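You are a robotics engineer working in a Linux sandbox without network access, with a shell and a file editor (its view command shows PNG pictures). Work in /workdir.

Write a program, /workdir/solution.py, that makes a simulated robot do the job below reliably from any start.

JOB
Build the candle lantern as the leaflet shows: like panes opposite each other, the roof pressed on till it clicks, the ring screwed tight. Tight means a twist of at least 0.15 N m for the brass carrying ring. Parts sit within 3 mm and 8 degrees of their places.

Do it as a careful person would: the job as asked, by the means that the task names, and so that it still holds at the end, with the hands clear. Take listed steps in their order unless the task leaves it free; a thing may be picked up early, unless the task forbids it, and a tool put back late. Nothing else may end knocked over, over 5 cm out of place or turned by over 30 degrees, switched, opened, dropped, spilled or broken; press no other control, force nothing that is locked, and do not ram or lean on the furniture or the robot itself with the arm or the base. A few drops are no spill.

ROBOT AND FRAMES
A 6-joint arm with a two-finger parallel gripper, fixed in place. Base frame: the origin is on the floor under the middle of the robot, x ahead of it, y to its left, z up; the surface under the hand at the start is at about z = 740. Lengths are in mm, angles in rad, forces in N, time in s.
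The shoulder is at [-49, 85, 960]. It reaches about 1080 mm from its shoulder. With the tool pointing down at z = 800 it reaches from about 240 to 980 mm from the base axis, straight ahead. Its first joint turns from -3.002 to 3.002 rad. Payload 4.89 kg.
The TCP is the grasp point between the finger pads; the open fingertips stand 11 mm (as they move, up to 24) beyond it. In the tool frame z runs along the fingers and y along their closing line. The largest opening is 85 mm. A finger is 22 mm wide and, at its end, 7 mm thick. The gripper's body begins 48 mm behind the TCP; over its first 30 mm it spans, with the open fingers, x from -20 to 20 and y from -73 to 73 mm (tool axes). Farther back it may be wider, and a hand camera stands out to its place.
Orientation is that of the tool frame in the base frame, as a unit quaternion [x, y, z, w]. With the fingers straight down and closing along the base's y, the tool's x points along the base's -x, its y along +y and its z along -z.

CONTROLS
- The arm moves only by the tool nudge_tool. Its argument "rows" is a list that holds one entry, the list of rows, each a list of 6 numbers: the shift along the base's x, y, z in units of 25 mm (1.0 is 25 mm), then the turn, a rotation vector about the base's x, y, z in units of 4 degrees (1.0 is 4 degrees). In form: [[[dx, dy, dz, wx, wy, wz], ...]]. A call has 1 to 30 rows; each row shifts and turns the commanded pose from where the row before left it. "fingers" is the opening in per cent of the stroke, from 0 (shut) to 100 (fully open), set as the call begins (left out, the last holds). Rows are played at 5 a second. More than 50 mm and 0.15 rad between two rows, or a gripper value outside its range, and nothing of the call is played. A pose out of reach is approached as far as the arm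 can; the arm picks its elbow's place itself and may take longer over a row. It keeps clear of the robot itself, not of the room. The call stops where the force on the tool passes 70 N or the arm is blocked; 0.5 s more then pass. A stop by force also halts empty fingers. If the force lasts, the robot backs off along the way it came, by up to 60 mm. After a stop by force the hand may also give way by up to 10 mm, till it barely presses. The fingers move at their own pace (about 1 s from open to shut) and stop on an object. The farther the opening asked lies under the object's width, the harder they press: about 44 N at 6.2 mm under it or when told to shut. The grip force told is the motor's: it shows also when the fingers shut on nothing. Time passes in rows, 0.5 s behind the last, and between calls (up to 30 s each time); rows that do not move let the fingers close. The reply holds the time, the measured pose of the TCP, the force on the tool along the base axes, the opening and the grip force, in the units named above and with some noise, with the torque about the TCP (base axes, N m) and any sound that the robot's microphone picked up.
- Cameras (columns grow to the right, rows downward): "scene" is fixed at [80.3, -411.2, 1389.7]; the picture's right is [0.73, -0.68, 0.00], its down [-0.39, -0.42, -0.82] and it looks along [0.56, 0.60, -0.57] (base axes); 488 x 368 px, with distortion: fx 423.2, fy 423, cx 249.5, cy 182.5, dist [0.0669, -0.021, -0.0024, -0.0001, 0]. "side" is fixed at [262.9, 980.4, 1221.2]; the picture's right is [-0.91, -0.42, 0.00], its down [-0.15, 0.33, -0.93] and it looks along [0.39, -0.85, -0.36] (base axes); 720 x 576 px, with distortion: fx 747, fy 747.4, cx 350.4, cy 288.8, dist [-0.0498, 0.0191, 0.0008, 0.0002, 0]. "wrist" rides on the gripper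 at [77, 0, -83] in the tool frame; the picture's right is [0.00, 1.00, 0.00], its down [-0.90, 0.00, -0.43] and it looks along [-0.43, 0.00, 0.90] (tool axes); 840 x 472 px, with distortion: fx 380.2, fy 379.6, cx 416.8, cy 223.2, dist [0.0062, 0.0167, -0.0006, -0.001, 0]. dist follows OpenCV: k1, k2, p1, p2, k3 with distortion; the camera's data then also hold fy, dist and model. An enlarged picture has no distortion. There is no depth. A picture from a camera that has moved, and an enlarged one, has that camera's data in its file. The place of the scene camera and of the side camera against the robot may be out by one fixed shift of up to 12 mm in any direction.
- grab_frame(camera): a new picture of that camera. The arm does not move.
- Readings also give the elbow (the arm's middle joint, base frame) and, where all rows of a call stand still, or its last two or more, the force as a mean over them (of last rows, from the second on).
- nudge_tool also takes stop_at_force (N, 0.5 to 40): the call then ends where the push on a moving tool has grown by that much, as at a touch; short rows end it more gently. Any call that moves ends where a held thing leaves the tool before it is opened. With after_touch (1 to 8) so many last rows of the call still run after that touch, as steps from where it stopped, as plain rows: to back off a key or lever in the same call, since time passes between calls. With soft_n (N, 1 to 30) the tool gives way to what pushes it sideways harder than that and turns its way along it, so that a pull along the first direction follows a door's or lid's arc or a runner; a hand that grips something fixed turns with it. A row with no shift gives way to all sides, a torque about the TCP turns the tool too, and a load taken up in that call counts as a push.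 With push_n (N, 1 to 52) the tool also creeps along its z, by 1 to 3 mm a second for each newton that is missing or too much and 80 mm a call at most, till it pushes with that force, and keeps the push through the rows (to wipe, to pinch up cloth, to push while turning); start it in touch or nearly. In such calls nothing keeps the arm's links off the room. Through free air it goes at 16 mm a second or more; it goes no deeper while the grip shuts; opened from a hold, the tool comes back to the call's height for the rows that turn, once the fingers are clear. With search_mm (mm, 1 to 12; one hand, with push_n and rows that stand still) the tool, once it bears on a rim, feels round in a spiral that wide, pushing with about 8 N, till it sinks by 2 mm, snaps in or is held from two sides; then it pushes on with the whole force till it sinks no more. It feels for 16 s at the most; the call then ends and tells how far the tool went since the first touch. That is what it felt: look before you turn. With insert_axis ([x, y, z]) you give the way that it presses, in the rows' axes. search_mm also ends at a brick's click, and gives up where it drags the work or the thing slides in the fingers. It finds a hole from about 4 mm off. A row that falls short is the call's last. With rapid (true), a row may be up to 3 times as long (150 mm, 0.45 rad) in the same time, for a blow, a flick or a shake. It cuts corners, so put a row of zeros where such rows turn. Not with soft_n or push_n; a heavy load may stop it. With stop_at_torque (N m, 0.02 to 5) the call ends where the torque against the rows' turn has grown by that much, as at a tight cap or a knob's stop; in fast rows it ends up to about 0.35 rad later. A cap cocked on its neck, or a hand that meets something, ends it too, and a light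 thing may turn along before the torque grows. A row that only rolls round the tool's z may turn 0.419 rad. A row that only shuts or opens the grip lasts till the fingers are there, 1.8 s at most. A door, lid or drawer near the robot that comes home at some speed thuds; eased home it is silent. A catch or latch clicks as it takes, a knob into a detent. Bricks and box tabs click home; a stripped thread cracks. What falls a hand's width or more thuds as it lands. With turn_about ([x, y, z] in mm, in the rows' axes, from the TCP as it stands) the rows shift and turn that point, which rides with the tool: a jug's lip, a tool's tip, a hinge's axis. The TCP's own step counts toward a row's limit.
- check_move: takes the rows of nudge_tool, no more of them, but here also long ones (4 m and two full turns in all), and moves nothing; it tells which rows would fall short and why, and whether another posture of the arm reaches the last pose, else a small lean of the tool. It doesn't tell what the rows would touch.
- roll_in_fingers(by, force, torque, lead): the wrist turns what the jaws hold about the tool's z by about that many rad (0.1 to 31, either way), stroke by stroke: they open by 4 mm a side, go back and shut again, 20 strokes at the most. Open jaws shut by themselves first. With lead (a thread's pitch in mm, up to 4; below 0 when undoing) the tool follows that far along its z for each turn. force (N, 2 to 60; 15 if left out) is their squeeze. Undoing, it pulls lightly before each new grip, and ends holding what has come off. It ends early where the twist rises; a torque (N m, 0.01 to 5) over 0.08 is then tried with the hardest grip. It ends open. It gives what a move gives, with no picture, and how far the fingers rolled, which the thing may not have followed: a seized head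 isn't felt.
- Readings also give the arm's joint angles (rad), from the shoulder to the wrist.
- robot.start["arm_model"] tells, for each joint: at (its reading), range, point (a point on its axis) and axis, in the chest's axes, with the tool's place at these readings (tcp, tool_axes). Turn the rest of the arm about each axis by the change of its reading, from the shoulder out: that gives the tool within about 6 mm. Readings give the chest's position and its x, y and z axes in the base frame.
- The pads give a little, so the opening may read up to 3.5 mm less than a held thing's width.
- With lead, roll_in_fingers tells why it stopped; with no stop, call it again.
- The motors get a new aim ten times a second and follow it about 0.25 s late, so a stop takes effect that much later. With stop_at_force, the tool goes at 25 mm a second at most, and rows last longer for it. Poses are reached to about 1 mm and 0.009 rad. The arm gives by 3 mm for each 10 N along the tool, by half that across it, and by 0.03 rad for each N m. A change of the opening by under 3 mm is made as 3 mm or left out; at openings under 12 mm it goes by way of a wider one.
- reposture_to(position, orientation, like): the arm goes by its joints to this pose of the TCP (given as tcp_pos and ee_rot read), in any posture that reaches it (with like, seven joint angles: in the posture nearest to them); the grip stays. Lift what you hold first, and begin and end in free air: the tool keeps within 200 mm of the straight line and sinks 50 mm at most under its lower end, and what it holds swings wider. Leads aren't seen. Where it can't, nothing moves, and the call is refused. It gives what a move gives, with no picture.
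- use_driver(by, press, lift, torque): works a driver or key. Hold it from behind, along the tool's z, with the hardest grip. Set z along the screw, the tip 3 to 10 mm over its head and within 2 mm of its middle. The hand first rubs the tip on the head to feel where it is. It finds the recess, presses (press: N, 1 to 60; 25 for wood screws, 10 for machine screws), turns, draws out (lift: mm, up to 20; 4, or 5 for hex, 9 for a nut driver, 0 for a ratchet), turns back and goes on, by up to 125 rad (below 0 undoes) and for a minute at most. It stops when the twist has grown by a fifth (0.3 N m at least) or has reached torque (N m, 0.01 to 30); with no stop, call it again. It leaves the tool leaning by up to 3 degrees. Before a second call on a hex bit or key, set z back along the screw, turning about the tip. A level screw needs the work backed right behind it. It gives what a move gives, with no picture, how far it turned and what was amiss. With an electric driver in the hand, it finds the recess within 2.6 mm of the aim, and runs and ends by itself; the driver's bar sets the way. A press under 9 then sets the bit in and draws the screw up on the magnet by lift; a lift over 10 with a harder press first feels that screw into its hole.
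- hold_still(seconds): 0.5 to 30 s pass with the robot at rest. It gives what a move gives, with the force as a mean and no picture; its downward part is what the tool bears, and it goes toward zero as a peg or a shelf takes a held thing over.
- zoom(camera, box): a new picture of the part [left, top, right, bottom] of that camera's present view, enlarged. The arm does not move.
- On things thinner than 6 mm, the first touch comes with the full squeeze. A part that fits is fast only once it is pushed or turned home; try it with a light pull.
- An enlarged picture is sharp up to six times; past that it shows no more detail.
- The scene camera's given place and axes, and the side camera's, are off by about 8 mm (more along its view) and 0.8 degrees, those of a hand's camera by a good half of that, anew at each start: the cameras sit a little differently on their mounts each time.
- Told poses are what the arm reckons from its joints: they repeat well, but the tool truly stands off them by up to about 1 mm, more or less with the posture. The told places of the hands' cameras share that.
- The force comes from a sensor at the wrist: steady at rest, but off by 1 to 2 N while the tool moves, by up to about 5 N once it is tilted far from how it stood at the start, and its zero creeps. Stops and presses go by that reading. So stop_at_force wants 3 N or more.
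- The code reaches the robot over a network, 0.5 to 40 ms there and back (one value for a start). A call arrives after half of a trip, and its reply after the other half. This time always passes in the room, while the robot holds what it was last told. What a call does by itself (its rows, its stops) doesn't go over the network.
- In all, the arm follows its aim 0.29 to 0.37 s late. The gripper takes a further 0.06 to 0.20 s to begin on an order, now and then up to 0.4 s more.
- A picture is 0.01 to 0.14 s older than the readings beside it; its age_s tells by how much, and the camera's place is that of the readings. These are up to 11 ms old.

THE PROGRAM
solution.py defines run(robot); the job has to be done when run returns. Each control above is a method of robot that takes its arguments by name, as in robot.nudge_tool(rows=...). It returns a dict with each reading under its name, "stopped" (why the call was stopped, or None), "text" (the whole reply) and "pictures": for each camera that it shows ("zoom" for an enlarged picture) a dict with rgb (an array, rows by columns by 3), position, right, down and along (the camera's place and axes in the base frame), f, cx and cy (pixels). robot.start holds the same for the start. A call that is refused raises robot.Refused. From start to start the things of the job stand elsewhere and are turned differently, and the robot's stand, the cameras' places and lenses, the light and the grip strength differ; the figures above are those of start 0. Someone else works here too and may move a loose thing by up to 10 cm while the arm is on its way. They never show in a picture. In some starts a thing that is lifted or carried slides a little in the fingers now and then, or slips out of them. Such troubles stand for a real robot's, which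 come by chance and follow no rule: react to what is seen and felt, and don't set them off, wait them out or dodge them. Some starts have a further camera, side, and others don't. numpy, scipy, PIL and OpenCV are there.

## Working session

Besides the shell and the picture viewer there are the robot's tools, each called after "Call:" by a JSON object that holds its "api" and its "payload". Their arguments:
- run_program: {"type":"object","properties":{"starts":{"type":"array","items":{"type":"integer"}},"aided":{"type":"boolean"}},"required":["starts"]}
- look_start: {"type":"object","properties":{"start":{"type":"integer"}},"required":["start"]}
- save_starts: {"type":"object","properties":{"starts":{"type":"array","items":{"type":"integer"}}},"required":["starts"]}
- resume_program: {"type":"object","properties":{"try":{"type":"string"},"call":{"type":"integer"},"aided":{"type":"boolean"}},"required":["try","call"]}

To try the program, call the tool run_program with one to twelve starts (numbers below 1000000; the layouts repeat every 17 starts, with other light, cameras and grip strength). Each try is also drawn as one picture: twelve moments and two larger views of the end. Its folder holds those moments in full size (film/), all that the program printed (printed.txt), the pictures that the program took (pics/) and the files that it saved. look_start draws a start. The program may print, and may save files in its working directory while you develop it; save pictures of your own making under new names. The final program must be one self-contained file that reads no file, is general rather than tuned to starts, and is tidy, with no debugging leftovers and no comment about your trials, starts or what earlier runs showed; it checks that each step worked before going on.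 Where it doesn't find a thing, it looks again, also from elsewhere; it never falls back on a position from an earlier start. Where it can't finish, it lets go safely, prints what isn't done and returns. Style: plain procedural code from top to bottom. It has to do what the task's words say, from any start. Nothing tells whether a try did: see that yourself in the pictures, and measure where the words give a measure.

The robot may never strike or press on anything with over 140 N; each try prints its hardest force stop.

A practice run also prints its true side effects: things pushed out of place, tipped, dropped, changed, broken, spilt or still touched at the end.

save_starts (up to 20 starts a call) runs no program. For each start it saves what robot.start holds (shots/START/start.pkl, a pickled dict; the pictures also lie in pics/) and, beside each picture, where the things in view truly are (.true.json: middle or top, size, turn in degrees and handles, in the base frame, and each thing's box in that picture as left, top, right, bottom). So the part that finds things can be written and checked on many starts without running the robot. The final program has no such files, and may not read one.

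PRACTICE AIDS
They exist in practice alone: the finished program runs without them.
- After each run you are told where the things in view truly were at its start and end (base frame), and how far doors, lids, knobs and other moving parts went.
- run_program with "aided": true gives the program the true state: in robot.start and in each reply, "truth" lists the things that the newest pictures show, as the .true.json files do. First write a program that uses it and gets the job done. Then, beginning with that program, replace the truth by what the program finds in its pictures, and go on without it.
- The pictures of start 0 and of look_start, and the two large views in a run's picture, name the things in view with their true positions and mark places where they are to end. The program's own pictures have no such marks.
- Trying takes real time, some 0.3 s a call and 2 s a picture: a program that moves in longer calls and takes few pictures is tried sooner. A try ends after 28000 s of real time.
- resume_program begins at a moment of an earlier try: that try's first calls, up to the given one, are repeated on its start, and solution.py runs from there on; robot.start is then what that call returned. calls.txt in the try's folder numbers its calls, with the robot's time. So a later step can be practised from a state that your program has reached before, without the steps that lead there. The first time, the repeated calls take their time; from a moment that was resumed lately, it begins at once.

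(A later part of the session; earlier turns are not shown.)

```bash
cd /workdir && sed -n 330,640p dev.py
```

```text
    """The point at this height that a pixel shows."""
    camera = view["told"] @ state["eye"]
    ray = camera[:3, :3] @ inv(view["lens"]) @ [*pixel, 1]
    return camera[:3, 3] + ray * (height - camera[2, 3]) / min(ray[2], -0.05)


def silhouette(view, shape, pose):
    mask = np.zeros(view["rgb"].shape[:2], np.uint8)
    pixels = np.round(project(view, pose, np.vstack(shape)) * 16).astype(np.int32)
    for corners in np.split(pixels, np.cumsum([len(piece) for piece in shape])[:-1]):
        cv2.fillConvexPoly(mask, cv2.convexHull(corners), 1, shift=4)
    return mask


def grown(mask, pixels):
    return cv2.dilate(mask.astype(np.uint8), np.ones((2 * int(pixels) + 1,) * 2, np.uint8))


def make_view(picture):
    """An undistorted wrist picture with its camera, and the pixels that the fingers hide."""
    lens = np.array([[picture["f"], 0, picture["cx"]], [0, picture.get("fy", picture["f"]), picture["cy"]], [0, 0, 1]])
    rgb = np.asarray(picture["rgb"], np.float32)
    if picture.get("dist") is not None:
        maps = cv2.initUndistortRectifyMap(lens, np.array(picture["dist"]), None, lens, rgb.shape[1::-1], cv2.CV_32FC1)
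        rgb = cv2.remap(rgb, *maps, cv2.INTER_LINEAR, borderMode=cv2.BORDER_REPLICATE)
    told = shift(*picture["position"])
    told[:3, :3] = Rotation.from_matrix(np.c_[picture["right"], picture["down"], picture["along"]]).as_matrix()
    view = dict(rgb=cv2.GaussianBlur(rgb, (0, 0), 0.9), lens=lens, told=told, tool=tool())
    fingers = silhouette(view, finger_boxes(state["reading"]["opening"]), tool())
    view["hidden"] = grown(fingers, state["eye error"] * lens[0, 0] / 115)
    return view


def table_colour(views):
    """The commonest bright colour."""
    pixels = np.vstack([view["rgb"][::4, ::4][view["hidden"][::4, ::4] == 0] for view in views]) + 8
    pixels = pixels[pixels.sum(1) > 0.6 * np.percentile(pixels.sum(1), 90)]
    hue = np.log(pixels[:, :2] / pixels[:, 1:])
    bins, counts = np.unique(np.round(hue / 0.03), axis=0, return_counts=True)
    return np.median(pixels[norm(hue - 0.03 * bins[counts.argmax()], axis=1) < 0.05], axis=0)


def colours(view):
    """Masks of the kit's colours, reckoned against the table's so that the light and the camera cancel."""
    if "masks" not in view:
        relative = (view["rgb"] + 8) / state["table colour"]
        red, yellow = np.log(relative[..., 0] / relative[..., 1]), np.log(relative[..., 1] / relative[..., 2])
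        light, tint = relative.max(2), np.hypot(red, yellow)
        dark = (light < 0.66) & (yellow < -0.04) & (abs(red) < 0.15) | (light < 0.3) & (tint < 0.2)
        tinted = (tint > 0.2) & (yellow > 0.08)
        golden = (yellow > 0.22) & (yellow > 1.7 * red) & (red > -0.04)
        view["red"], view["yellow"] = red, yellow
        view["masks"] = dict(dark=dark, tinted=tinted, solid=dark | tinted, yellow=golden,
                             brass=golden & (yellow > 0.35), wax=golden & (yellow < 0.72),
                             table=(tint < 0.07) & (light > 0.45),
                             paper=(yellow < -0.075) & (abs(red) < 0.07) & (light > 0.7))
    return view["masks"]


def look(name=None, pose=None, margin=12.0):
    """A new wrist picture: the whole of it, or enlarged on the place of this thing."""
    if name is None:
        view = state["whole view"] = make_view(state["robot"].grab_frame(camera="wrist")["pictures"]["wrist"])
    else:
        whole = state["whole view"]
        corners = np.vstack(shape_of(name))
        corners = np.vstack([corners + step for step in np.r_[np.eye(3), -np.eye(3)] * margin])
        pixels = project(whole, whole["tool"] @ inv(tool()) @ pose, corners)
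        size = np.array(whole["rgb"].shape[1::-1])
        low, high = np.clip(pixels.min(0), 0, size), np.clip(pixels.max(0), 0, size)
        half = size / 2 * np.clip(((high - low) / size).max(), 0.2, 1)
        middle = np.clip((low + high) / 2, half, size - half)
        window = [int(round(edge)) for edge in np.r_[middle - half, middle + half]]
        reply = state["robot"].zoom(camera="wrist", box=window)
        view = make_view(reply["pictures"]["zoom"])
        for t in reply.get('truth') or []:  #DEV
            if state['held'] and name != 'lantern' and t['name'].endswith(state['held'].split()[-1]) and norm(t['centre'] - tool()[:3, 3]) < 75: log('   TRUE held', apply(inv(tool() @ state['in hand']), np.array(t['centre'])) - [0, 0, t['size'][2] / 2], t['tilt'])  #DEV
    if state["held"] and name in (None, "lantern"):
        load = silhouette(view, shape_of(state["held"]), tool() @ state["in hand"])
        view["hidden"] |= grown(load, view["lens"][0, 0] / 60)
    return view


# ---------------------------------------------------------------- fitting outlines

def outline(view, shape, pose):
    """Visible points along a shape's outline: in its own frame, in the picture, and their outward normals."""
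    corners = np.vstack(shape)
    pixels = project(view, pose, corners)
    first, second, offset = [], [], 0
    for piece in shape:
        hull = offset + cv2.convexHull(pixels[offset:offset + len(piece)].astype(np.float32), returnPoints=False)[:, 0]
        first.append(hull)
        second.append(np.roll(hull, -1))
        offset += len(piece)
    first, second = np.concatenate(first), np.concatenate(second)
    sides = pixels[second] - pixels[first]
    lengths = norm(sides, axis=1)
    reached = np.r_[0, np.cumsum(lengths)]
    marks = np.arange(2, min(reached[-1], 1e5), 4)
    side = np.searchsorted(reached, marks) - 1
    share = ((marks - reached[side]) / lengths[side])[:, None]
    points = corners[first[side]] * (1 - share) + corners[second[side]] * share
    pixels = project(view, pose, points)
    normals = sides[side, ::-1] * [1, -1] / lengths[side, None]
    covered = silhouette(view, shape, pose) | view["hidden"]
    beyond = np.round(pixels + 2.5 * normals).astype(int)
    seen = ((beyond > 5) & (beyond < np.array(covered.shape[::-1]) - 5)).all(1)
    seen[seen] = covered[beyond[seen, 1], beyond[seen, 0]] == 0
    return points[seen], pixels[seen], normals[seen]


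def edges(view, pixels, normals, reach, colour):
    """How far along each normal the thing's colour ends, and whether there is such an edge."""
    steps = np.arange(-reach - 4, reach + 5.0)
    x, y = (pixels[:, None] + steps[:, None] * normals[:, None]).astype(np.float32).transpose(2, 0, 1)
    slope = norm(np.gradient(cv2.remap(view["rgb"], x, y, cv2.INTER_LINEAR, borderMode=cv2.BORDER_REPLICATE), axis=1), axis=2)
    match = cv2.remap(colours(view)[colour].astype(np.float32), x, y, cv2.INTER_LINEAR)
    inside, outside = np.maximum(np.roll(match, 2, 1), np.roll(match, 4, 1)), np.roll(match, -4, 1)
    peaks = (slope >= np.roll(slope, 1, 1)) & (slope >= np.roll(slope, -1, 1))
    merit = peaks * slope * (0.05 + inside) * (1.2 - outside) * np.exp(-0.5 * (steps / reach) ** 2)
    line, best = np.arange(len(pixels)), 4 + merit[:, 4:-4].argmax(1)
    before, at, after = (slope[line, best + k] for k in (-1, 0, 1))
    fraction = np.clip(0.5 * (before - after) / np.minimum(before - 2 * at + after, -1e-3), -1, 1)
    return steps[best] + fraction, (at > 4) & (inside[line, best] > 0.3) & peaks[line, best]


def match_outline(view, name, pose, reach):
    """Pairs outline points with edges up to `reach` mm off; also gives the share that lie right on an edge."""
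    points, pixels, normals = outline(view, shape_of(name), pose)
    if len(points) < 8:
        return points[:0], pixels[:0], normals[:0], 0.0
    scale = view["lens"][0, 0] / max(np.median(apply(inv(view["told"]) @ pose, points)[:, 2]), 50)
    offsets, found = edges(view, pixels, normals, max(3, int(reach * scale)), part(name)["colour"])
    support = np.mean(found & (abs(offsets) < max(1.0, 0.6 * scale)))
    return points[found], (pixels + offsets[:, None] * normals)[found], normals[found] / scale, support


def fit(views, name, pose, freedom, reaches=(5, 3, 1.5, 0.8), eye_freedom=STILL):
    """The pose at which the thing's outline fits the views best, and the share of it that edges bear out.

    `freedom` tells how far the thing may be off, along and about level axes that follow its heading;
    `eye_freedom` tells the same of the camera on its mount, which is then corrected as well.
    """
    pivot = shift(*pose[:3, 3]) @ turn("z", heading(pose))
    local, eye = inv(pivot) @ pose, state["eye"]
    spread = np.diag(np.r_[freedom, eye_freedom].astype(float))
    spread = spread[spread.any(1)]

    def posed(unknowns):
        step = unknowns @ spread
        state["eye"] = eye @ twist(step[6:])
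        return pivot @ twist(step[:6]) @ local

    def misfit(unknowns, pairs):
        trial = posed(unknowns)
        gaps = [((project(view, trial, points) - pixels) * normals).sum(1)
                for view, (points, pixels, normals, _) in zip(views, pairs)]
        return np.concatenate(gaps + [np.repeat(0.1 * unknowns, 100)])

    unknowns = np.zeros(len(spread))
    for reach in reaches:
        pairs = [match_outline(view, name, posed(unknowns), reach) for view in views]
        unknowns = least_squares(misfit, unknowns, args=(pairs,), loss="cauchy", f_scale=reach / 4, max_nfev=12).x
    pose = posed(unknowns)
    return pose, min(match_outline(view, name, pose, 1.2)[3] for view in views)


# ---------------------------------------------------------------- finding things

def blobs(view, colour):
    """The patches of this colour that have the table round most of them."""
    masks = colours(view)
    mask = cv2.morphologyEx((masks[colour] & (view["hidden"] == 0)).astype(np.uint8), cv2.MORPH_CLOSE, np.ones((3, 3)))
    count, labels, sizes, middles = cv2.connectedComponentsWithStats(mask)
    for label in range(1, count):
        if sizes[label, cv2.CC_STAT_AREA] > 60:
            blob = labels == label
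            around = (grown(blob, 8) > grown(blob, 3)) & (view["hidden"] == 0)
            if masks["table"][around].sum() > 0.4 * around.sum():
                yield blob, middles[label]


def overlay(view, shape, pose, blob, middle):
    """Slides a shape over the table onto a blob; gives their overlap, the pose and the ratio of their areas."""
    centre = apply(pose, np.vstack(shape)).mean(0)
    aim = on_level(view, middle, centre[2])
    for _ in range(3):
        pose = shift(*(aim - centre)) @ pose
        whole = silhouette(view, shape, pose)
        mask = whole > view["hidden"]
        moments = cv2.moments(mask.view(np.uint8), True)
        if moments["m00"] < 1:
            return 0.0, pose, 0.0
        centre = on_level(view, (moments["m10"] / moments["m00"], moments["m01"] / moments["m00"]), centre[2])
    pixels = project(view, pose, np.vstack(shape))
    in_view = ((pixels > 0) & (pixels < mask.shape[::-1])).all(1).mean() * moments["m00"] / np.count_nonzero(whole)
    overlap = np.count_nonzero(mask & blob) / np.count_nonzero(mask | blob)
    return overlap * np.sqrt(in_view), pose, np.count_nonzero(blob) / moments["m00"]


def sightings(view, name):
    """Rough poses at which the view may show the thing, as (overlap, pose), the likeliest first."""
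    shape, found = shape_of(name), []
    for blob, middle in blobs(view, part(name)["colour"]):
        if name == "lantern" and "roof" not in state["contents"][name] and colours(view)["dark"][blob].mean() < 0.2:
            continue
        for tilt, height in part(name)["rests"].items():
            rest = shift(z=height) @ turn("y", tilt) @ shift(z=-part(name)["pivot"])
            period = 360 if tilt % 180 else part(name)["period"]
            if not 0.35 < overlay(view, shape, shift(z=TABLE) @ rest, blob, middle)[2] < 2:
                continue
            for first in range(0, max(period, 1), 180):
                step = min(period, 180) / 12
                yaws = first + np.arange(12) * step
                for _ in range(2):
                    tries = {yaw: overlay(view, shape, shift(z=TABLE) @ turn("z", yaw) @ rest, blob, middle)[:2] for yaw in set(yaws)}
                    best = max(tries, key=lambda yaw: tries[yaw][0])
                    yaws = best + np.arange(-2, 3) * step / 4
                found.append(tries[best])
    return sorted([entry for entry in found if entry[0] > 0.45], key=lambda entry: -entry[0])


def middle_of(name, pose):
    corners = np.vstack(shape_of(name))
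    return apply(pose, (corners.min(0) + corners.max(0)) / 2)


def taken(name, pose, places):
    """Whether another thing is known to stand there."""
    return any(norm((middle_of(name, pose) - middle_of(other, place))[:2]) < 28
               for other, place in places.items() if other != name)


def take_note(views, least):
    """Records the rough places of the things on the table, the surest sightings first."""
    entries = [(overlap, name, pose) for name in state["on table"] if name != state["held"]
               for view in views for overlap, pose in sightings(view, name) if overlap > least]
    places = {}
    for overlap, name, pose in sorted(entries, key=lambda entry: -entry[0]):
        if name not in places and not taken(name, pose, places):
            places[name] = pose
    for name, pose in places.items():
        known = state["places"].get(name)
        if known is None or norm((middle_of(name, pose) - middle_of(name, known))[:2]) > 25 and not taken(name, pose, state["places"]):
            state["places"][name] = pose
            log('noted', name, pose)  #DEV


def viewpoints(bearings, radii, angle=0):
    """Poses high over the table, to and fro across the arm's reach."""
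    hub = shift(*state["shoulder"][:2], TABLE + 420)
    return [tool_pose(apply(hub @ turn("z", bearing), np.array([radius, 0, 0])), angle=angle)
            for row, radius in enumerate(radii) for bearing in bearings[::(-1) ** row]]


def view_pose(point, distance, angle=0.0, aside=0.0):
    """A pose whose camera looks down on the point, well clear of the fingers."""
    outward = (point - state["shoulder"]) * [1, 1, 0]
    for lean in np.arange(0, 0.8, 0.04):
        pose = tool_pose(state["shoulder"] + 600 * outward / norm(outward), lean * outward / norm(outward) - [0, 0, 1], angle)
        pose[:3, 3] = point - pose[:3, :3] @ [77 - 0.2 * distance, aside * distance, distance - 83]
        if stretch(pose) < LONGEST_STRETCH - 25:
            break
    return pose


def survey():
    """Looks over the table for the things, the bare table top and the leaflet."""
    jaws(85)
    rise(TABLE + 420)
    views = []
    for pose in viewpoints((55, 20, -15), (420, 600, 780)):
        go(pose)
        views.append(look())
    state["table colour"] = table_colour(views)
    take_note(views, 0.6)
    cells = np.mgrid[0:1400:20, -700:1100:20, TABLE:TABLE + 1].reshape(3, -1).T
    seen = {"table": np.zeros(len(cells), bool), "paper": np.zeros(len(cells), bool)}
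    for view in views:
        pixels = np.round(project(view, UPRIGHT, cells)).astype(int)
        inside = ((pixels >= 0) & (pixels < view["hidden"].shape[::-1])).all(1)
        for colour in seen:
            mask = grown(~colours(view)[colour] | view["hidden"], 2) == 0
            seen[colour][inside] |= mask[pixels[inside, 1], pixels[inside, 0]]
    state["table top"] = cells[seen["table"]]
    paper = cells[seen["paper"] & ~seen["table"]]
    paper = paper[(norm(paper[:, None] - paper, axis=2) < 110).sum(1) > 12]
    state["leaflet"] = np.vstack([paper + [0, 0, z] for z in range(0, 271, 30)])
    log('table', state['table colour'], len(state['table top']), len(paper)); pickle.dump((state['table top'], paper, state['places']), open('map.pkl', 'wb'))  #DEV


def examine(name, guess):
    """Looks closely at the place where a thing may be; gives its pose, or None."""
    distance = 230 + np.vstack(shape_of(name))[:, 2].max() * 0.6
    travel(view_pose(middle_of(name, guess), distance, aside=0.72 if state["held"] == "roof" else 0))
    view = look(name, guess, 25)
    starts = [pose for _, pose in sightings(view, name)[:5]] + [guess]
    fits = [fit([view], name, start, (8, 8, 0, 0, 0, 8)) for start in starts]
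    pose, support = max(fits, key=lambda entry: entry[1])
    log('examine', name, pose, [round(float(f[1]), 2) for f in fits], draw(view, shape_of(name), pose, 'ex' + name))  #DEV
    return pose if support > 0.62 else None


def find(name):
    """The thing's pose: looks where it was last seen, then round that place, then all over the table."""
    last = state["places"].get(name)
    pose = None if last is None else examine(name, last)
    lookouts = [] if last is None else [view_pose(middle_of(name, last), 480, angle) for angle in (0, 90, -90)]
    lookouts += viewpoints((55, 20, -15), (420, 600, 780)) + viewpoints(range(-50, 80, 18), (750, 450), 90)
    while pose is None and lookouts:
```

```bash
cd /workdir && sed -n 640,1100p dev.py; cat ed.py
```

```text
    while pose is None and lookouts:
        travel(lookouts.pop(0))
        for _, guess in sightings(look(), name):
            if not taken(name, guess, state["places"]):
                pose = examine(name, guess)
                break
    if pose is None:
        raise Setback(f"the {name} is not to be seen")
    state["places"][name] = pose
    return pose


def calibrate():
    """Finds how the wrist camera sits on its mount, from views of the frame from all sides."""
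    for attempt in range(3):
        pose = find("lantern")
        views = []
        for angle, aside in ((-140, 0), (-50, 0.3), (0, -0.45), (0, 0.45), (50, -0.3), (140, 0)):
            travel(view_pose(middle_of("lantern", pose), 280, angle, aside))
            views.append(look("lantern", pose, 20))
        pose, support = fit(views, "lantern", pose, (8, 8, 0, 0, 0, 3), (14, 10, 6, 3, 1.5, 0.8), (5, 5, 5, 1, 1, 1))
        log('calibrated', pose, support, state['eye'][:3, 3], Rotation.from_matrix(state['eye'][:3, :3]).as_rotvec(degrees=True) * 10, [draw(v, shape_of('lantern'), pose, 'cal') for v in views[:3]])  #DEV
        if support > 0.62:
            state["places"]["lantern"], state["eye error"] = pose, 0.7
            return
        state["eye"] = np.eye(4)
    raise Setback("the views of the frame do not agree")


def find_pane(name):
    """The slot and the pose of a pane of this name's colour in the rack."""
    rack = find("rack")
    view = look("rack", rack)
    colours(view)
    redness = {}
    for slot, pose in state["contents"]["rack"].items():
        edge = silhouette(view, shape_of("edge"), rack @ pose) > view["hidden"]
        redness[slot] = np.median(view["red"][edge]) if edge.any() else 0.0
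    log('redness', np.array(list(redness.values())) * 10)  #DEV
    sign = 1 if "amber" in name else -1
    slot = max(redness, key=lambda slot: sign * redness[slot])
    if sign * redness[slot] < 0.08:
        raise Setback(f"the {name} is not in the rack")
    return slot, rack @ state["contents"]["rack"][slot]


# ---------------------------------------------------------------- taking and placing

def seats(name):
    """The poses in which the part is home, in the lantern's frame."""
    if name.endswith("pane"):
        side = 90 * ("green" in name) + 180 * ("second" in name)
        return [turn("z", side) @ shift(0, 47, part(name)["seat"]) @ turn("z", yaw) for yaw in (0, 180)]
    return [shift(z=part(name)["seat"]) @ turn("z", yaw) for yaw in range(0, 360, 10 if name == "ring" else 90)]


def best_seat(name, in_hand):
    """The seat that suits the arm best for this hold, and whether the arm reaches it."""
    lift = shift(z=part(name)["mouth"] - part(name)["seat"] + 12)
    wanted = -90 if name == "ring" else 0
    options = [(seat, lift @ state["places"]["lantern"] @ seat @ inv(in_hand)) for seat in seats(name)]
    seat, pose = max(options, key=lambda option: (reachable(option[1]), -abs(roll(option[1]) - wanted)))
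    return seat, reachable(pose)


def choose_grip(name, pose, opening):
    """The part's pose, turned as its symmetry allows, and the tool's pose for the roomiest grip on it."""
    points, options = obstacles(skip="rack" if name.endswith("pane") else name), []
    for yaw in range(0, 360, part(name)["grips"]):
        for lean in sorted(range(-34, 35, 2), key=abs):
            hold = shift(z=part(name)["hold"] + 11 * abs(np.sin(np.radians(lean))))
            grip = hold @ turn("y", lean) @ shift(z=fingertip(part(name)["width"])) @ DOWN
            turned = pose @ turn("z", yaw)
            if reachable(shift(z=35) @ turned @ grip) and best_seat(name, inv(grip))[1]:
                room = clearance(turned @ grip, hand_boxes(opening), points)
                merit = min(room, 20) + 5 * min(room, 3) - abs(lean) - abs(roll(turned @ grip)) / 40
                options.append((merit, turned, turned @ grip))
                options[-1] += (room, lean)  #DEV
                break
    if not options:
        raise Setback(f"the {name} is out of reach")
    log('grip', name, *max(options, key=lambda option: option[0])[2:])  #DEV
    return max(options, key=lambda option: option[0])[1:3]


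def plain_part(name):
    """What shows plainly of a part from above: of a clear pane, only its top edge."""
    return "edge" if name.endswith("pane") else name


def seen_at(name, pose):
    """The part's pose in a new picture if that shows it where it is expected, else None."""
    name = plain_part(name)
    view = look(name, pose)
    seen, support = fit([view], name, pose, (2, 2, 0.3, 0, 0, 2), (2.5, 1.2, 0.8))
    log('  there', name, (inv(tool()) @ seen)[:3, 3] - (inv(tool()) @ pose)[:3, 3], support, draw(view, shape_of(name), seen, 'th' + name))  #DEV
    return seen if support > 0.45 and norm(seen[:2, 3] - pose[:2, 3]) < 2.5 else None


def still_there(name, pose):
    seen = seen_at(name, pose)
    if seen is None:
        raise Setback(f"the {name} is no longer where it was")
    return seen


def shut_on(name, pose, width):
    """Shuts the jaws on the part at this pose and checks their opening."""
    in_hand = inv(tool()) @ pose
    jaws(0)
    log('  shut', state['reading']['opening'], in_hand, state['reading']['ft_force'])  #DEV
    if not 0.9 * width - 1.5 < state["reading"]["opening"] < width + 2.5:
        jaws(width + 18)
        raise Setback(f"the fingers missed the {name}")
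    across = in_hand[:3, 1] * np.sign(in_hand[1, 1])
    squared = twist(np.r_[0, 0, 0, np.degrees(np.cross(across, [0, 1, 0]))]) @ in_hand
    state["held"], state["in hand"] = name, shift(y=-squared[1, 3]) @ squared


def take(name, pose, grip, width):
    """Comes down on the part from above it, looking again on the way, and grips it."""
    above = apply(pose, np.vstack(shape_of(name)))[:, 2].max() + 34
    go(at_height(grip, above), 5, stop_at_force=8)
    still_there(name, pose)
    go(shift(z=2) @ grip, 3, stop_at_force=5)
    settle(grip, (0, 0, 20))
    shut_on(name, still_there(name, pose), width)


def pick(name):
    """Finds the part, stands it up if it lies, and lifts it from above."""
    slot, pose = find_pane(name) if name.endswith("pane") else (None, find(name))
    take_note([look()], 0.8)
    for attempt in range(4):
        if tilt_of(pose) > 20:
            tip_up(name, pose)
            pose = find(name)
    if tilt_of(pose) > 20:
        raise Setback(f"the {name} does not stay upright")
    width = part(name)["width"]
    pose, grip = choose_grip(name, pose, width + 18)
    jaws(width + 18)
    travel(grip)
    take(name, pose, grip, width)
    state["taken from"] = grip
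    rise(grip[2, 3] + 30, 8)
    if slot:
        rise(grip[2, 3] + 120)
        del state["contents"]["rack"][slot]
        state["clouds"]["rack"] = cloud(shape_of("rack"))


def check_hold():
    """Looks at the part in the fingers and records how far it has slid down in them."""
    name, expected = plain_part(state["held"]), tool() @ state["in hand"]
    view = look(name, expected)
    slides, reach = ((0,), 5) if name == "edge" else ((0, 4, 8, 12, -4), 2)
    freedom = (0, 0.3, 8, 0, 0, 0) if name == "edge" else (0.7, 0.3, 8, 0, 0.7, 0)
    fits = [fit([view], name, shift(z=-slide) @ expected, freedom, (reach, reach, 1.2, 0.8)) for slide in slides]
    pose, support = max(fits, key=lambda entry: entry[1] - 0.003 * norm(entry[0][:3, 3] - expected[:3, 3]))
    free = fit([view], name, pose, (3, 1, 4, 0, 4, 0), (2, 1.2, 0.8))  #DEV
    log('  hold', name, (inv(expected) @ pose)[:3, 3], [round(float(f[1]), 2) for f in fits], 'free', inv(expected) @ free[0], free[1], draw(view, shape_of(name), pose, 'ho' + name))  #DEV
    if support > 0.4:
        state["in hand"] = inv(tool()) @ pose


def check_lantern():
    """Whether a new picture shows the lantern where it was; its pose is then brought up to date."""
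    known = state["places"]["lantern"]
    view = look("lantern", known)
    pose, support = fit([view], "lantern", known, (2, 2, 0.5, 0, 0, 1), (3, 1.5, 0.8))
    log('  lantern', inv(known) @ pose, support, draw(view, shape_of('lantern'), pose, 'la'))  #DEV
    if support < 0.55 or norm(pose[:2, 3] - known[:2, 3]) > 2.5:
        return False
    state["places"]["lantern"] = at_height(pose, TABLE)
    return True


def foot_height():
    return (tool() @ state["in hand"])[2, 3] - TABLE


def over_seat(seat, height):
    """The tool's pose that holds the part's foot at this height over its seat."""
    return at_height(state["places"]["lantern"] @ seat, TABLE + height) @ inv(state["in hand"])


def insert(name):
    """Lowers the held part into its place, trying a little to the side if it meets the rim; gives the seat."""
    mouth = part(name)["mouth"]
    home, slack = (mouth - 3, 1.8) if name == "ring" else (part(name)["seat"], 3.5)
    for offset in ((0, 0), (0, 0), (0, 0), (1.5, 0), (-1.5, 0), (0, 1.5), (0, -1.5), (3, 0), (-3, 0)):
        seat = best_seat(name, state["in hand"])[0]
        travel(over_seat(seat, mouth + 20))
        check_hold()
        go(over_seat(seat, max(mouth, 122) + 12), 5, stop_at_force=8)
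        if not check_lantern():
            find("lantern")
            continue
        aim = over_seat(seat @ shift(*offset), mouth + 4)
        touched = move(aim, 4, stop_at_force=6)
        if not touched:
            settle(aim, state["in hand"][:3, 3])
            touched = lower(min(14, mouth - home + 9), 1.2)
        if not touched and foot_height() > home + 12:
            touched = lower(foot_height() - home - 10, 3, 10)
        if not touched and foot_height() > home - 3:
            touched = lower(foot_height() - home + 10, 1.5, 8)
        log('  down', name, offset, touched, foot_height() - home, state['reading']['ft_force'])  #DEV
        if touched and not -4 < foot_height() - home < slack:
            check_hold()
        if touched and -4 < foot_height() - home < slack:
            return seat
        rise(tool()[2, 3] + mouth + 10 - foot_height(), 5)
    raise Setback(f"the {name} does not go into its place")


def let_go():
    """Opens the jaws and draws the hand up from the part."""
    state["held"] = None
    jaws(state["reading"]["opening"] + 14)
    rise(tool()[2, 3] + 50, 10)


def press_roof():
    """Presses ever harder until the roof clicks, then eases off."""
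    for force in (15, 25, 35, 45, 52, 52):
        if "snap" in state["sounds"] or "click" in state["sounds"]:
            break
        nudge([STILL] * 8, push_n=force)
        log('  press', force, foot_height(), state['reading']['ft_force'])  #DEV
    nudge([STILL] * 8, push_n=2)
    log('  eased', foot_height(), state['reading']['ft_force'])  #DEV
    if "snap" not in state["sounds"] and "click" not in state["sounds"]:
        raise Setback("the roof does not click")


# ---------------------------------------------------------------- standing up, screwing

def roomy_spot(name, here, swing):
    """The nearest place and heading on the table where the hand has room for these poses."""
    boxes, points, top = hand_boxes(part(name)["girth"] + 18), obstacles(skip=name), state["table top"]
    cells = [cell for cell in top[::3]
             if (norm(top - cell, axis=1) < 70).sum() > 34 and norm((points - cell)[:, :2], axis=1).min() > 70]
    spots = [(norm(cell - here[:3, 3]) + abs(yaw), shift(*(cell - here[:3, 3])) @ here @ turn("z", yaw))
             for cell in cells + [here[:3, 3]] for yaw in range(-180, 180, 20)]
    for way, spot in sorted(spots, key=lambda entry: entry[0]):
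        lift, room, margins = (100, 22, (-6, 6)) if way else (60, 14, (0,))
        poses = [spot @ turn("z", yaw) @ pose for yaw in margins for pose in swing]
        if all(reachable(pose) and reachable(shift(z=lift) @ pose) and clearance(pose, boxes, points) > room for pose in poses):
            return spot
    raise Setback(f"there is no room to stand the {name} up")


def set_down(goal):
    """Lowers the held part onto the table, where the tool is near the goal, and lets it go."""
    name = state["held"]
    if not move(shift(z=10) @ goal, 4, stop_at_force=5):
        lower(16, 1, 4)
    state["places"][name] = tool() @ state["in hand"]
    log('  set down', state['places'][name], tool()[2, 3] - goal[2, 3])  #DEV
    let_go()


def carry_lying(name, pose, here, spot):
    """Moves a lying part, whose pivot is over `here`, to the spot."""
    girth, points = part(name)["girth"], obstacles(skip=name)
    height = max(apply(pose, np.array([0, 0, part(name)["pivot"]]))[2] - TABLE - 8, 1.2)
    grips = [shift(z=height + 11 * abs(np.sin(np.radians(lean)))) @ turn("z", yaw) @ turn("y", lean) @ shift(z=fingertip(girth)) @ DOWN
             for lean in sorted(range(-16, 17, 2), key=abs) for yaw in (0, 180)]
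    grips = [grip for grip in grips if reachable(shift(z=30) @ here @ grip) and reachable(shift(z=30) @ spot @ grip)]
    if not grips:
        raise Setback(f"the {name} is out of reach")
    grip = max(grips, key=lambda grip: min(clearance(here @ grip, hand_boxes(girth + 14), points), 8))
    jaws(girth + 14)
    travel(here @ grip)
    take(name, pose, here @ grip, girth)
    state["taken from"] = here @ grip
    rise(tool()[2, 3] + 30, 8)
    travel(spot @ grip)
    set_down(spot @ grip)


def tip_up(name, pose):
    """Tips a lying part to its next rest toward upright or, if there is no room for that, moves it to where there is."""
    girth, rests, tilt = part(name)["girth"], part(name)["rests"], tilt_of(pose)
    x, y, z = apply(pose, np.array([0, 0, part(name)["pivot"]]))
    here = shift(x, y, TABLE) @ turn("z", heading(pose))
    new_tilt = min(rest for rest in rests if rest > tilt - 112)
    low, high = z - TABLE, rests[new_tilt]
    last = max((new_tilt - tilt) / 2, -45 if high > 15 else -28)
    # A low pivot is taken with a corner of the pads, which keeps their other corner off the table.
    corner, depth = (7.5, 3.5) if low < 15 else (-7.5, 3.5) if high < 15 else (0, 8)
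    swing = [shift(z=height) @ turn("y", lean) @ DOWN @ shift(corner, 0, depth - fingertip(girth))
             for height, lean in ((low, last + tilt - new_tilt), (high, 25), (high, 0), (high, -25), (high, last))]
    spot = roomy_spot(name, here, swing)
    log('spot', here, spot)  #DEV
    if not np.allclose(spot, here):
        carry_lying(name, pose, here, spot)
        return
    grip, over, release = here @ swing[0], shift(z=70) @ here @ swing[2], here @ swing[-1]
    jaws(girth + 12)
    travel(over)
    go(over, 25)
    go(shift(z=70) @ grip)
    try:
        take(name, pose, grip, girth)
        state["taken from"] = grip
        go(at_height(grip, max(grip[2, 3], release[2, 3]) + 25), 8)
        go(shift(z=25) @ release)
        set_down(release)
    finally:
        if not state["held"]:
            rise(over[2, 3], 10)
            go(over)


def screw_ring():
    """Turns the ring down the stud by half turns, then on by small steps until it is tight."""
    start = tool()
    for stroke in range(18):
        if stroke < 2:
            tight = nudge([[0, 0, 0, 0, 0, -3]] * 15, push_n=4, stop_at_torque=0.1)
        else:
            tight = nudge([[0, 0, -0.5 / 25 / 30, 0, 0, -1.5]] * 30, stop_at_torque=0.1)
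        log('  stroke', stroke, tool(), state['reading']['ft_force'], state['reading']['moment'], state['reading']['opening'])  #DEV
        if tight:
            break
        state["held"] = None
        jaws(50)
        back = shift(z=-0.5 * (stroke + 1)) @ start
        go(back)
        settle(back)
        shut_on("ring", back @ state["in hand"], part("ring")["width"])
    else:
        raise Setback("the ring does not draw tight")
    for step in range(14):
        nudge([[0, 0, 0, 0, 0, -0.75], STILL, STILL])
        log('  tighten', tool(), state['reading']['ft_force'], state['reading']['moment'])  #DEV
        if state["reading"]["moment"][2] > 0.3:
            return
    raise Setback("the ring does not draw tight")


# ---------------------------------------------------------------- the job

def mount(name):
    """Brings one part from where it is into its place on the lantern."""
    for attempt in range(8):
        try:
            if not state["held"]:
                pick(name)
            state["sounds"] = ""
            seat = insert(name)
            if name == "roof":
                press_roof()
            if name == "ring":
                screw_ring()
                seat = at_height(inv(state["places"]["lantern"]) @ tool() @ state["in hand"], 185)
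            let_go()
            seen_at(name, state["places"]["lantern"] @ seat)
            state["contents"]["lantern"][name] = seat
            state["places"].pop(name, None)
            state["on table"].discard(name)
            state["clouds"]["lantern"] = cloud(shape_of("lantern"))
            break
        except Setback as setback:
            log('SETBACK', setback); print(state['reading']['time'], setback)  #DEV
            if attempt == 7 or "not to be seen" in str(setback):
                raise
            rise(tool()[2, 3] + 40, 10)
    find("lantern")


def run(robot):
    model = robot.start["arm_model"]
    slots = {f"{y} pane": shift(0, y, 8) for y in (-60, -20, 20, 60)}
    state.clear()
    state.update({"robot": robot, "reading": robot.start, "sounds": "", "held": None, "places": {},
                  "shoulder": np.add(robot.start["chest position"], model["point"][0]),
                  "eye": np.eye(4), "eye error": 5, "contents": {"lantern": {}, "rack": slots},
                  "on table": set(PARTS) - {"pane", "edge"}})
    state["clouds"] = {name: cloud(shape_of(name)) for name in PARTS}
    to_do = ["cup", "candle", "first amber pane", "second amber pane", "first green pane", "second green pane",
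             "roof", "cowl", "ring"]
    try:
        survey()
        calibrate()
        while to_do:
            mount(to_do[0])
            to_do.pop(0)
        print("The lantern is built.")
    except (Setback, robot.Refused) as reason:
        print(f"Not fitted: {', '.join(to_do)} ({reason}).")
import re
class Ed:
    def __init__(s,f='dev.py'): s.f=f; s.s=open(f).read()
    def rep(s,a,b):
        assert s.s.count(a)==1,(s.s.count(a),a); s.s=s.s.replace(a,b)
    def fn(s,name,text):
        m=re.search(r'^def %s\(.*?(?=^\S|\Z)'%name,s.s[s.s.index('def %s('%name):].replace('def','\0ef',0),re.S|re.M)
        a=s.s.index('\ndef %s('%name)+1; m=re.search(r'^\S',s.s[a+1:].split('\n',1)[1],re.M)
        b=len(s.s) if not m else s.s.index('\n',a)+1+m.start()
        s.s=s.s[:a]+(text.strip('\n')+('\n\n\n' if m else '\n') if text else '')+s.s[b:]
    def save(s): compile(s.s,s.f,'exec'); open(s.f,'w').write(s.s); open('solution.py','w').write(s.s)
```

```bash
cd /workdir && ls runs | tail -15; for s in 3 10; do echo == $s; head -30 runs/015_start$s/log.txt | cut -c1-200; done
```

```text
012_start25
013_start0
013_start1
014_start1
014_start2
014_start4
014_start6
015_start10
015_start11
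015_start3
015_start4
015_start6
015_start7
015_start8
015_start9
== 3
  25.9 noted roof [573.3 -87.2 740. ] yaw 20.6 tilt 0.0
  25.9 noted rack [610.5 601.1 740. ] yaw 157.5 tilt 0.0
  25.9 noted candle [640.1  28.5 751. ] yaw -33.8 tilt 90.0
  25.9 noted cowl [563.8 283.1 740. ] yaw -0.0 tilt 0.0
  25.9 noted cup [582.  118.9 780. ] yaw -0.0 tilt 180.0
  25.9 noted ring [546.1 381.2 750.5] yaw -123.7 tilt 99.4
  25.9 noted lantern [699.5 424.5 740. ] yaw -1.9 tilt 0.0
  25.9 table [206.7 200.3 184.3] 2727 351
  40.2 examine lantern [706.2 420.8 740. ] yaw -2.2 tilt 0.0 [0.58, 0.58] d001
  44.1 examine lantern [706.4 420.7 740. ] yaw -2.2 tilt 0.0 [0.6, 0.6] d002
  51.8 examine lantern [706.6 420.7 740. ] yaw -2.2 tilt 0.0 [0.58, 0.58] d003
  59.4 examine lantern [706.4 420.6 740. ] yaw -2.2 tilt 0.0 [0.59, 0.59] d004
  66.2 examine lantern [706.6 420.7 740. ] yaw -2.2 tilt 0.0 [0.59, 0.35] d005
  72.6 examine lantern [706.4 420.8 740. ] yaw -2.2 tilt 0.0 [0.58, 0.06] d006
  84.2 examine lantern [706.5 420.9 740. ] yaw -2.1 tilt 0.0 [0.59, 0.58] d007
  89.8 examine lantern [706.4 420.7 740. ] yaw -2.2 tilt 0.0 [0.6, 0.6] d008
  95.5 examine lantern [706.6 420.6 740. ] yaw -2.2 tilt 0.0 [0.59, 0.59] d009
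 120.9 examine lantern [706.7 420.5 740. ] yaw -1.9 tilt 0.0 [0.61, 0.17] d010
 128.1 examine lantern [706.4 420.8 740. ] yaw -2.2 tilt 0.0 [0.59, 0.59] d011
 135.3 examine lantern [706.5 421.  740. ] yaw -2.2 tilt 0.0 [0.59, 0.33] d012
 147.3 examine lantern [706.6 420.7 740. ] yaw -2.1 tilt 0.0 [0.57, 0.31] d013
 154.5 examine lantern [706.7 420.5 740. ] yaw -2.1 tilt 0.0 [0.58, 0.28] d014
== 10
  26.6 noted roof [794.8  97.8 740. ] yaw 61.9 tilt 0.0
  26.6 noted rack [637.2 537.7 740. ] yaw 165.0 tilt 0.0
  26.6 noted lantern [773.4 309.1 740. ] yaw 45.0 tilt 0.0
  26.6 noted cowl [548.  -20.6 740. ] yaw -0.0 tilt 0.0
  26.6 noted candle [646.8 234.1 740. ] yaw -0.0 tilt 0.0
  26.6 noted ring [837.9 478.1 750.5] yaw 15.0 tilt 99.4
  26.6 noted cup [475.7 390.5 740. ] yaw -0.0 tilt 0.0
  26.6 table [212.7 205.5 188.4] 2778 277
  39.7 examine lantern [774.4 310.8 740. ] yaw 43.8 tilt 0.0 [0.46, 0.46] d001
  43.8 examine lantern [774.1 310.9 740. ] yaw 43.8 tilt 0.0 [0.47, 0.47] d002
  51.6 examine lantern [774.1 310.7 740. ] yaw 43.9 tilt 0.0 [0.45, 0.23] d003
  59.3 examine lantern [773.7 311.4 740. ] yaw 43.4 tilt 0.0 [0.51, 0.58] d004
  68.3 examine lantern [774.1 310.7 740. ] yaw 43.9 tilt 0.0 [0.48, 0.49] d005
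  76.0 examine lantern [774.2 310.7 740. ] yaw 43.9 tilt 0.0 [0.46, 0.2] d006
  84.8 examine lantern [774.3 310.8 740. ] yaw 43.8 tilt 0.0 [0.47, 0.47] d007
  91.8 examine lantern [774.  311.1 740. ] yaw 43.7 tilt 0.0 [0.5, 0.5] d008
  98.8 examine lantern [773.9 311.1 740. ] yaw 43.7 tilt 0.0 [0.48, 0.31] d009
 102.7 examine lantern [774.2 310.8 740. ] yaw 43.8 tilt 0.0 [0.47, 0.47] d010
 125.1 examine lantern [774.2 310.6 740. ] yaw 43.9 tilt 0.0 [0.46, 0.31] d011
 137.8 examine lantern [774.5 311.  740. ] yaw 43.8 tilt 0.0 [0.46, 0.22] d012
 146.8 examine lantern [773.9 310.8 740. ] yaw 43.9 tilt 0.0 [0.48, 0.17] d013
 155.8 examine lantern [774.3 310.9 740. ] yaw 43.9 tilt 0.0 [0.47, 0.32] d014
 163.1 examine lantern [774.2 310.9 740. ] yaw 43.9 tilt 0.0 [0.46, 0.26] d015
```

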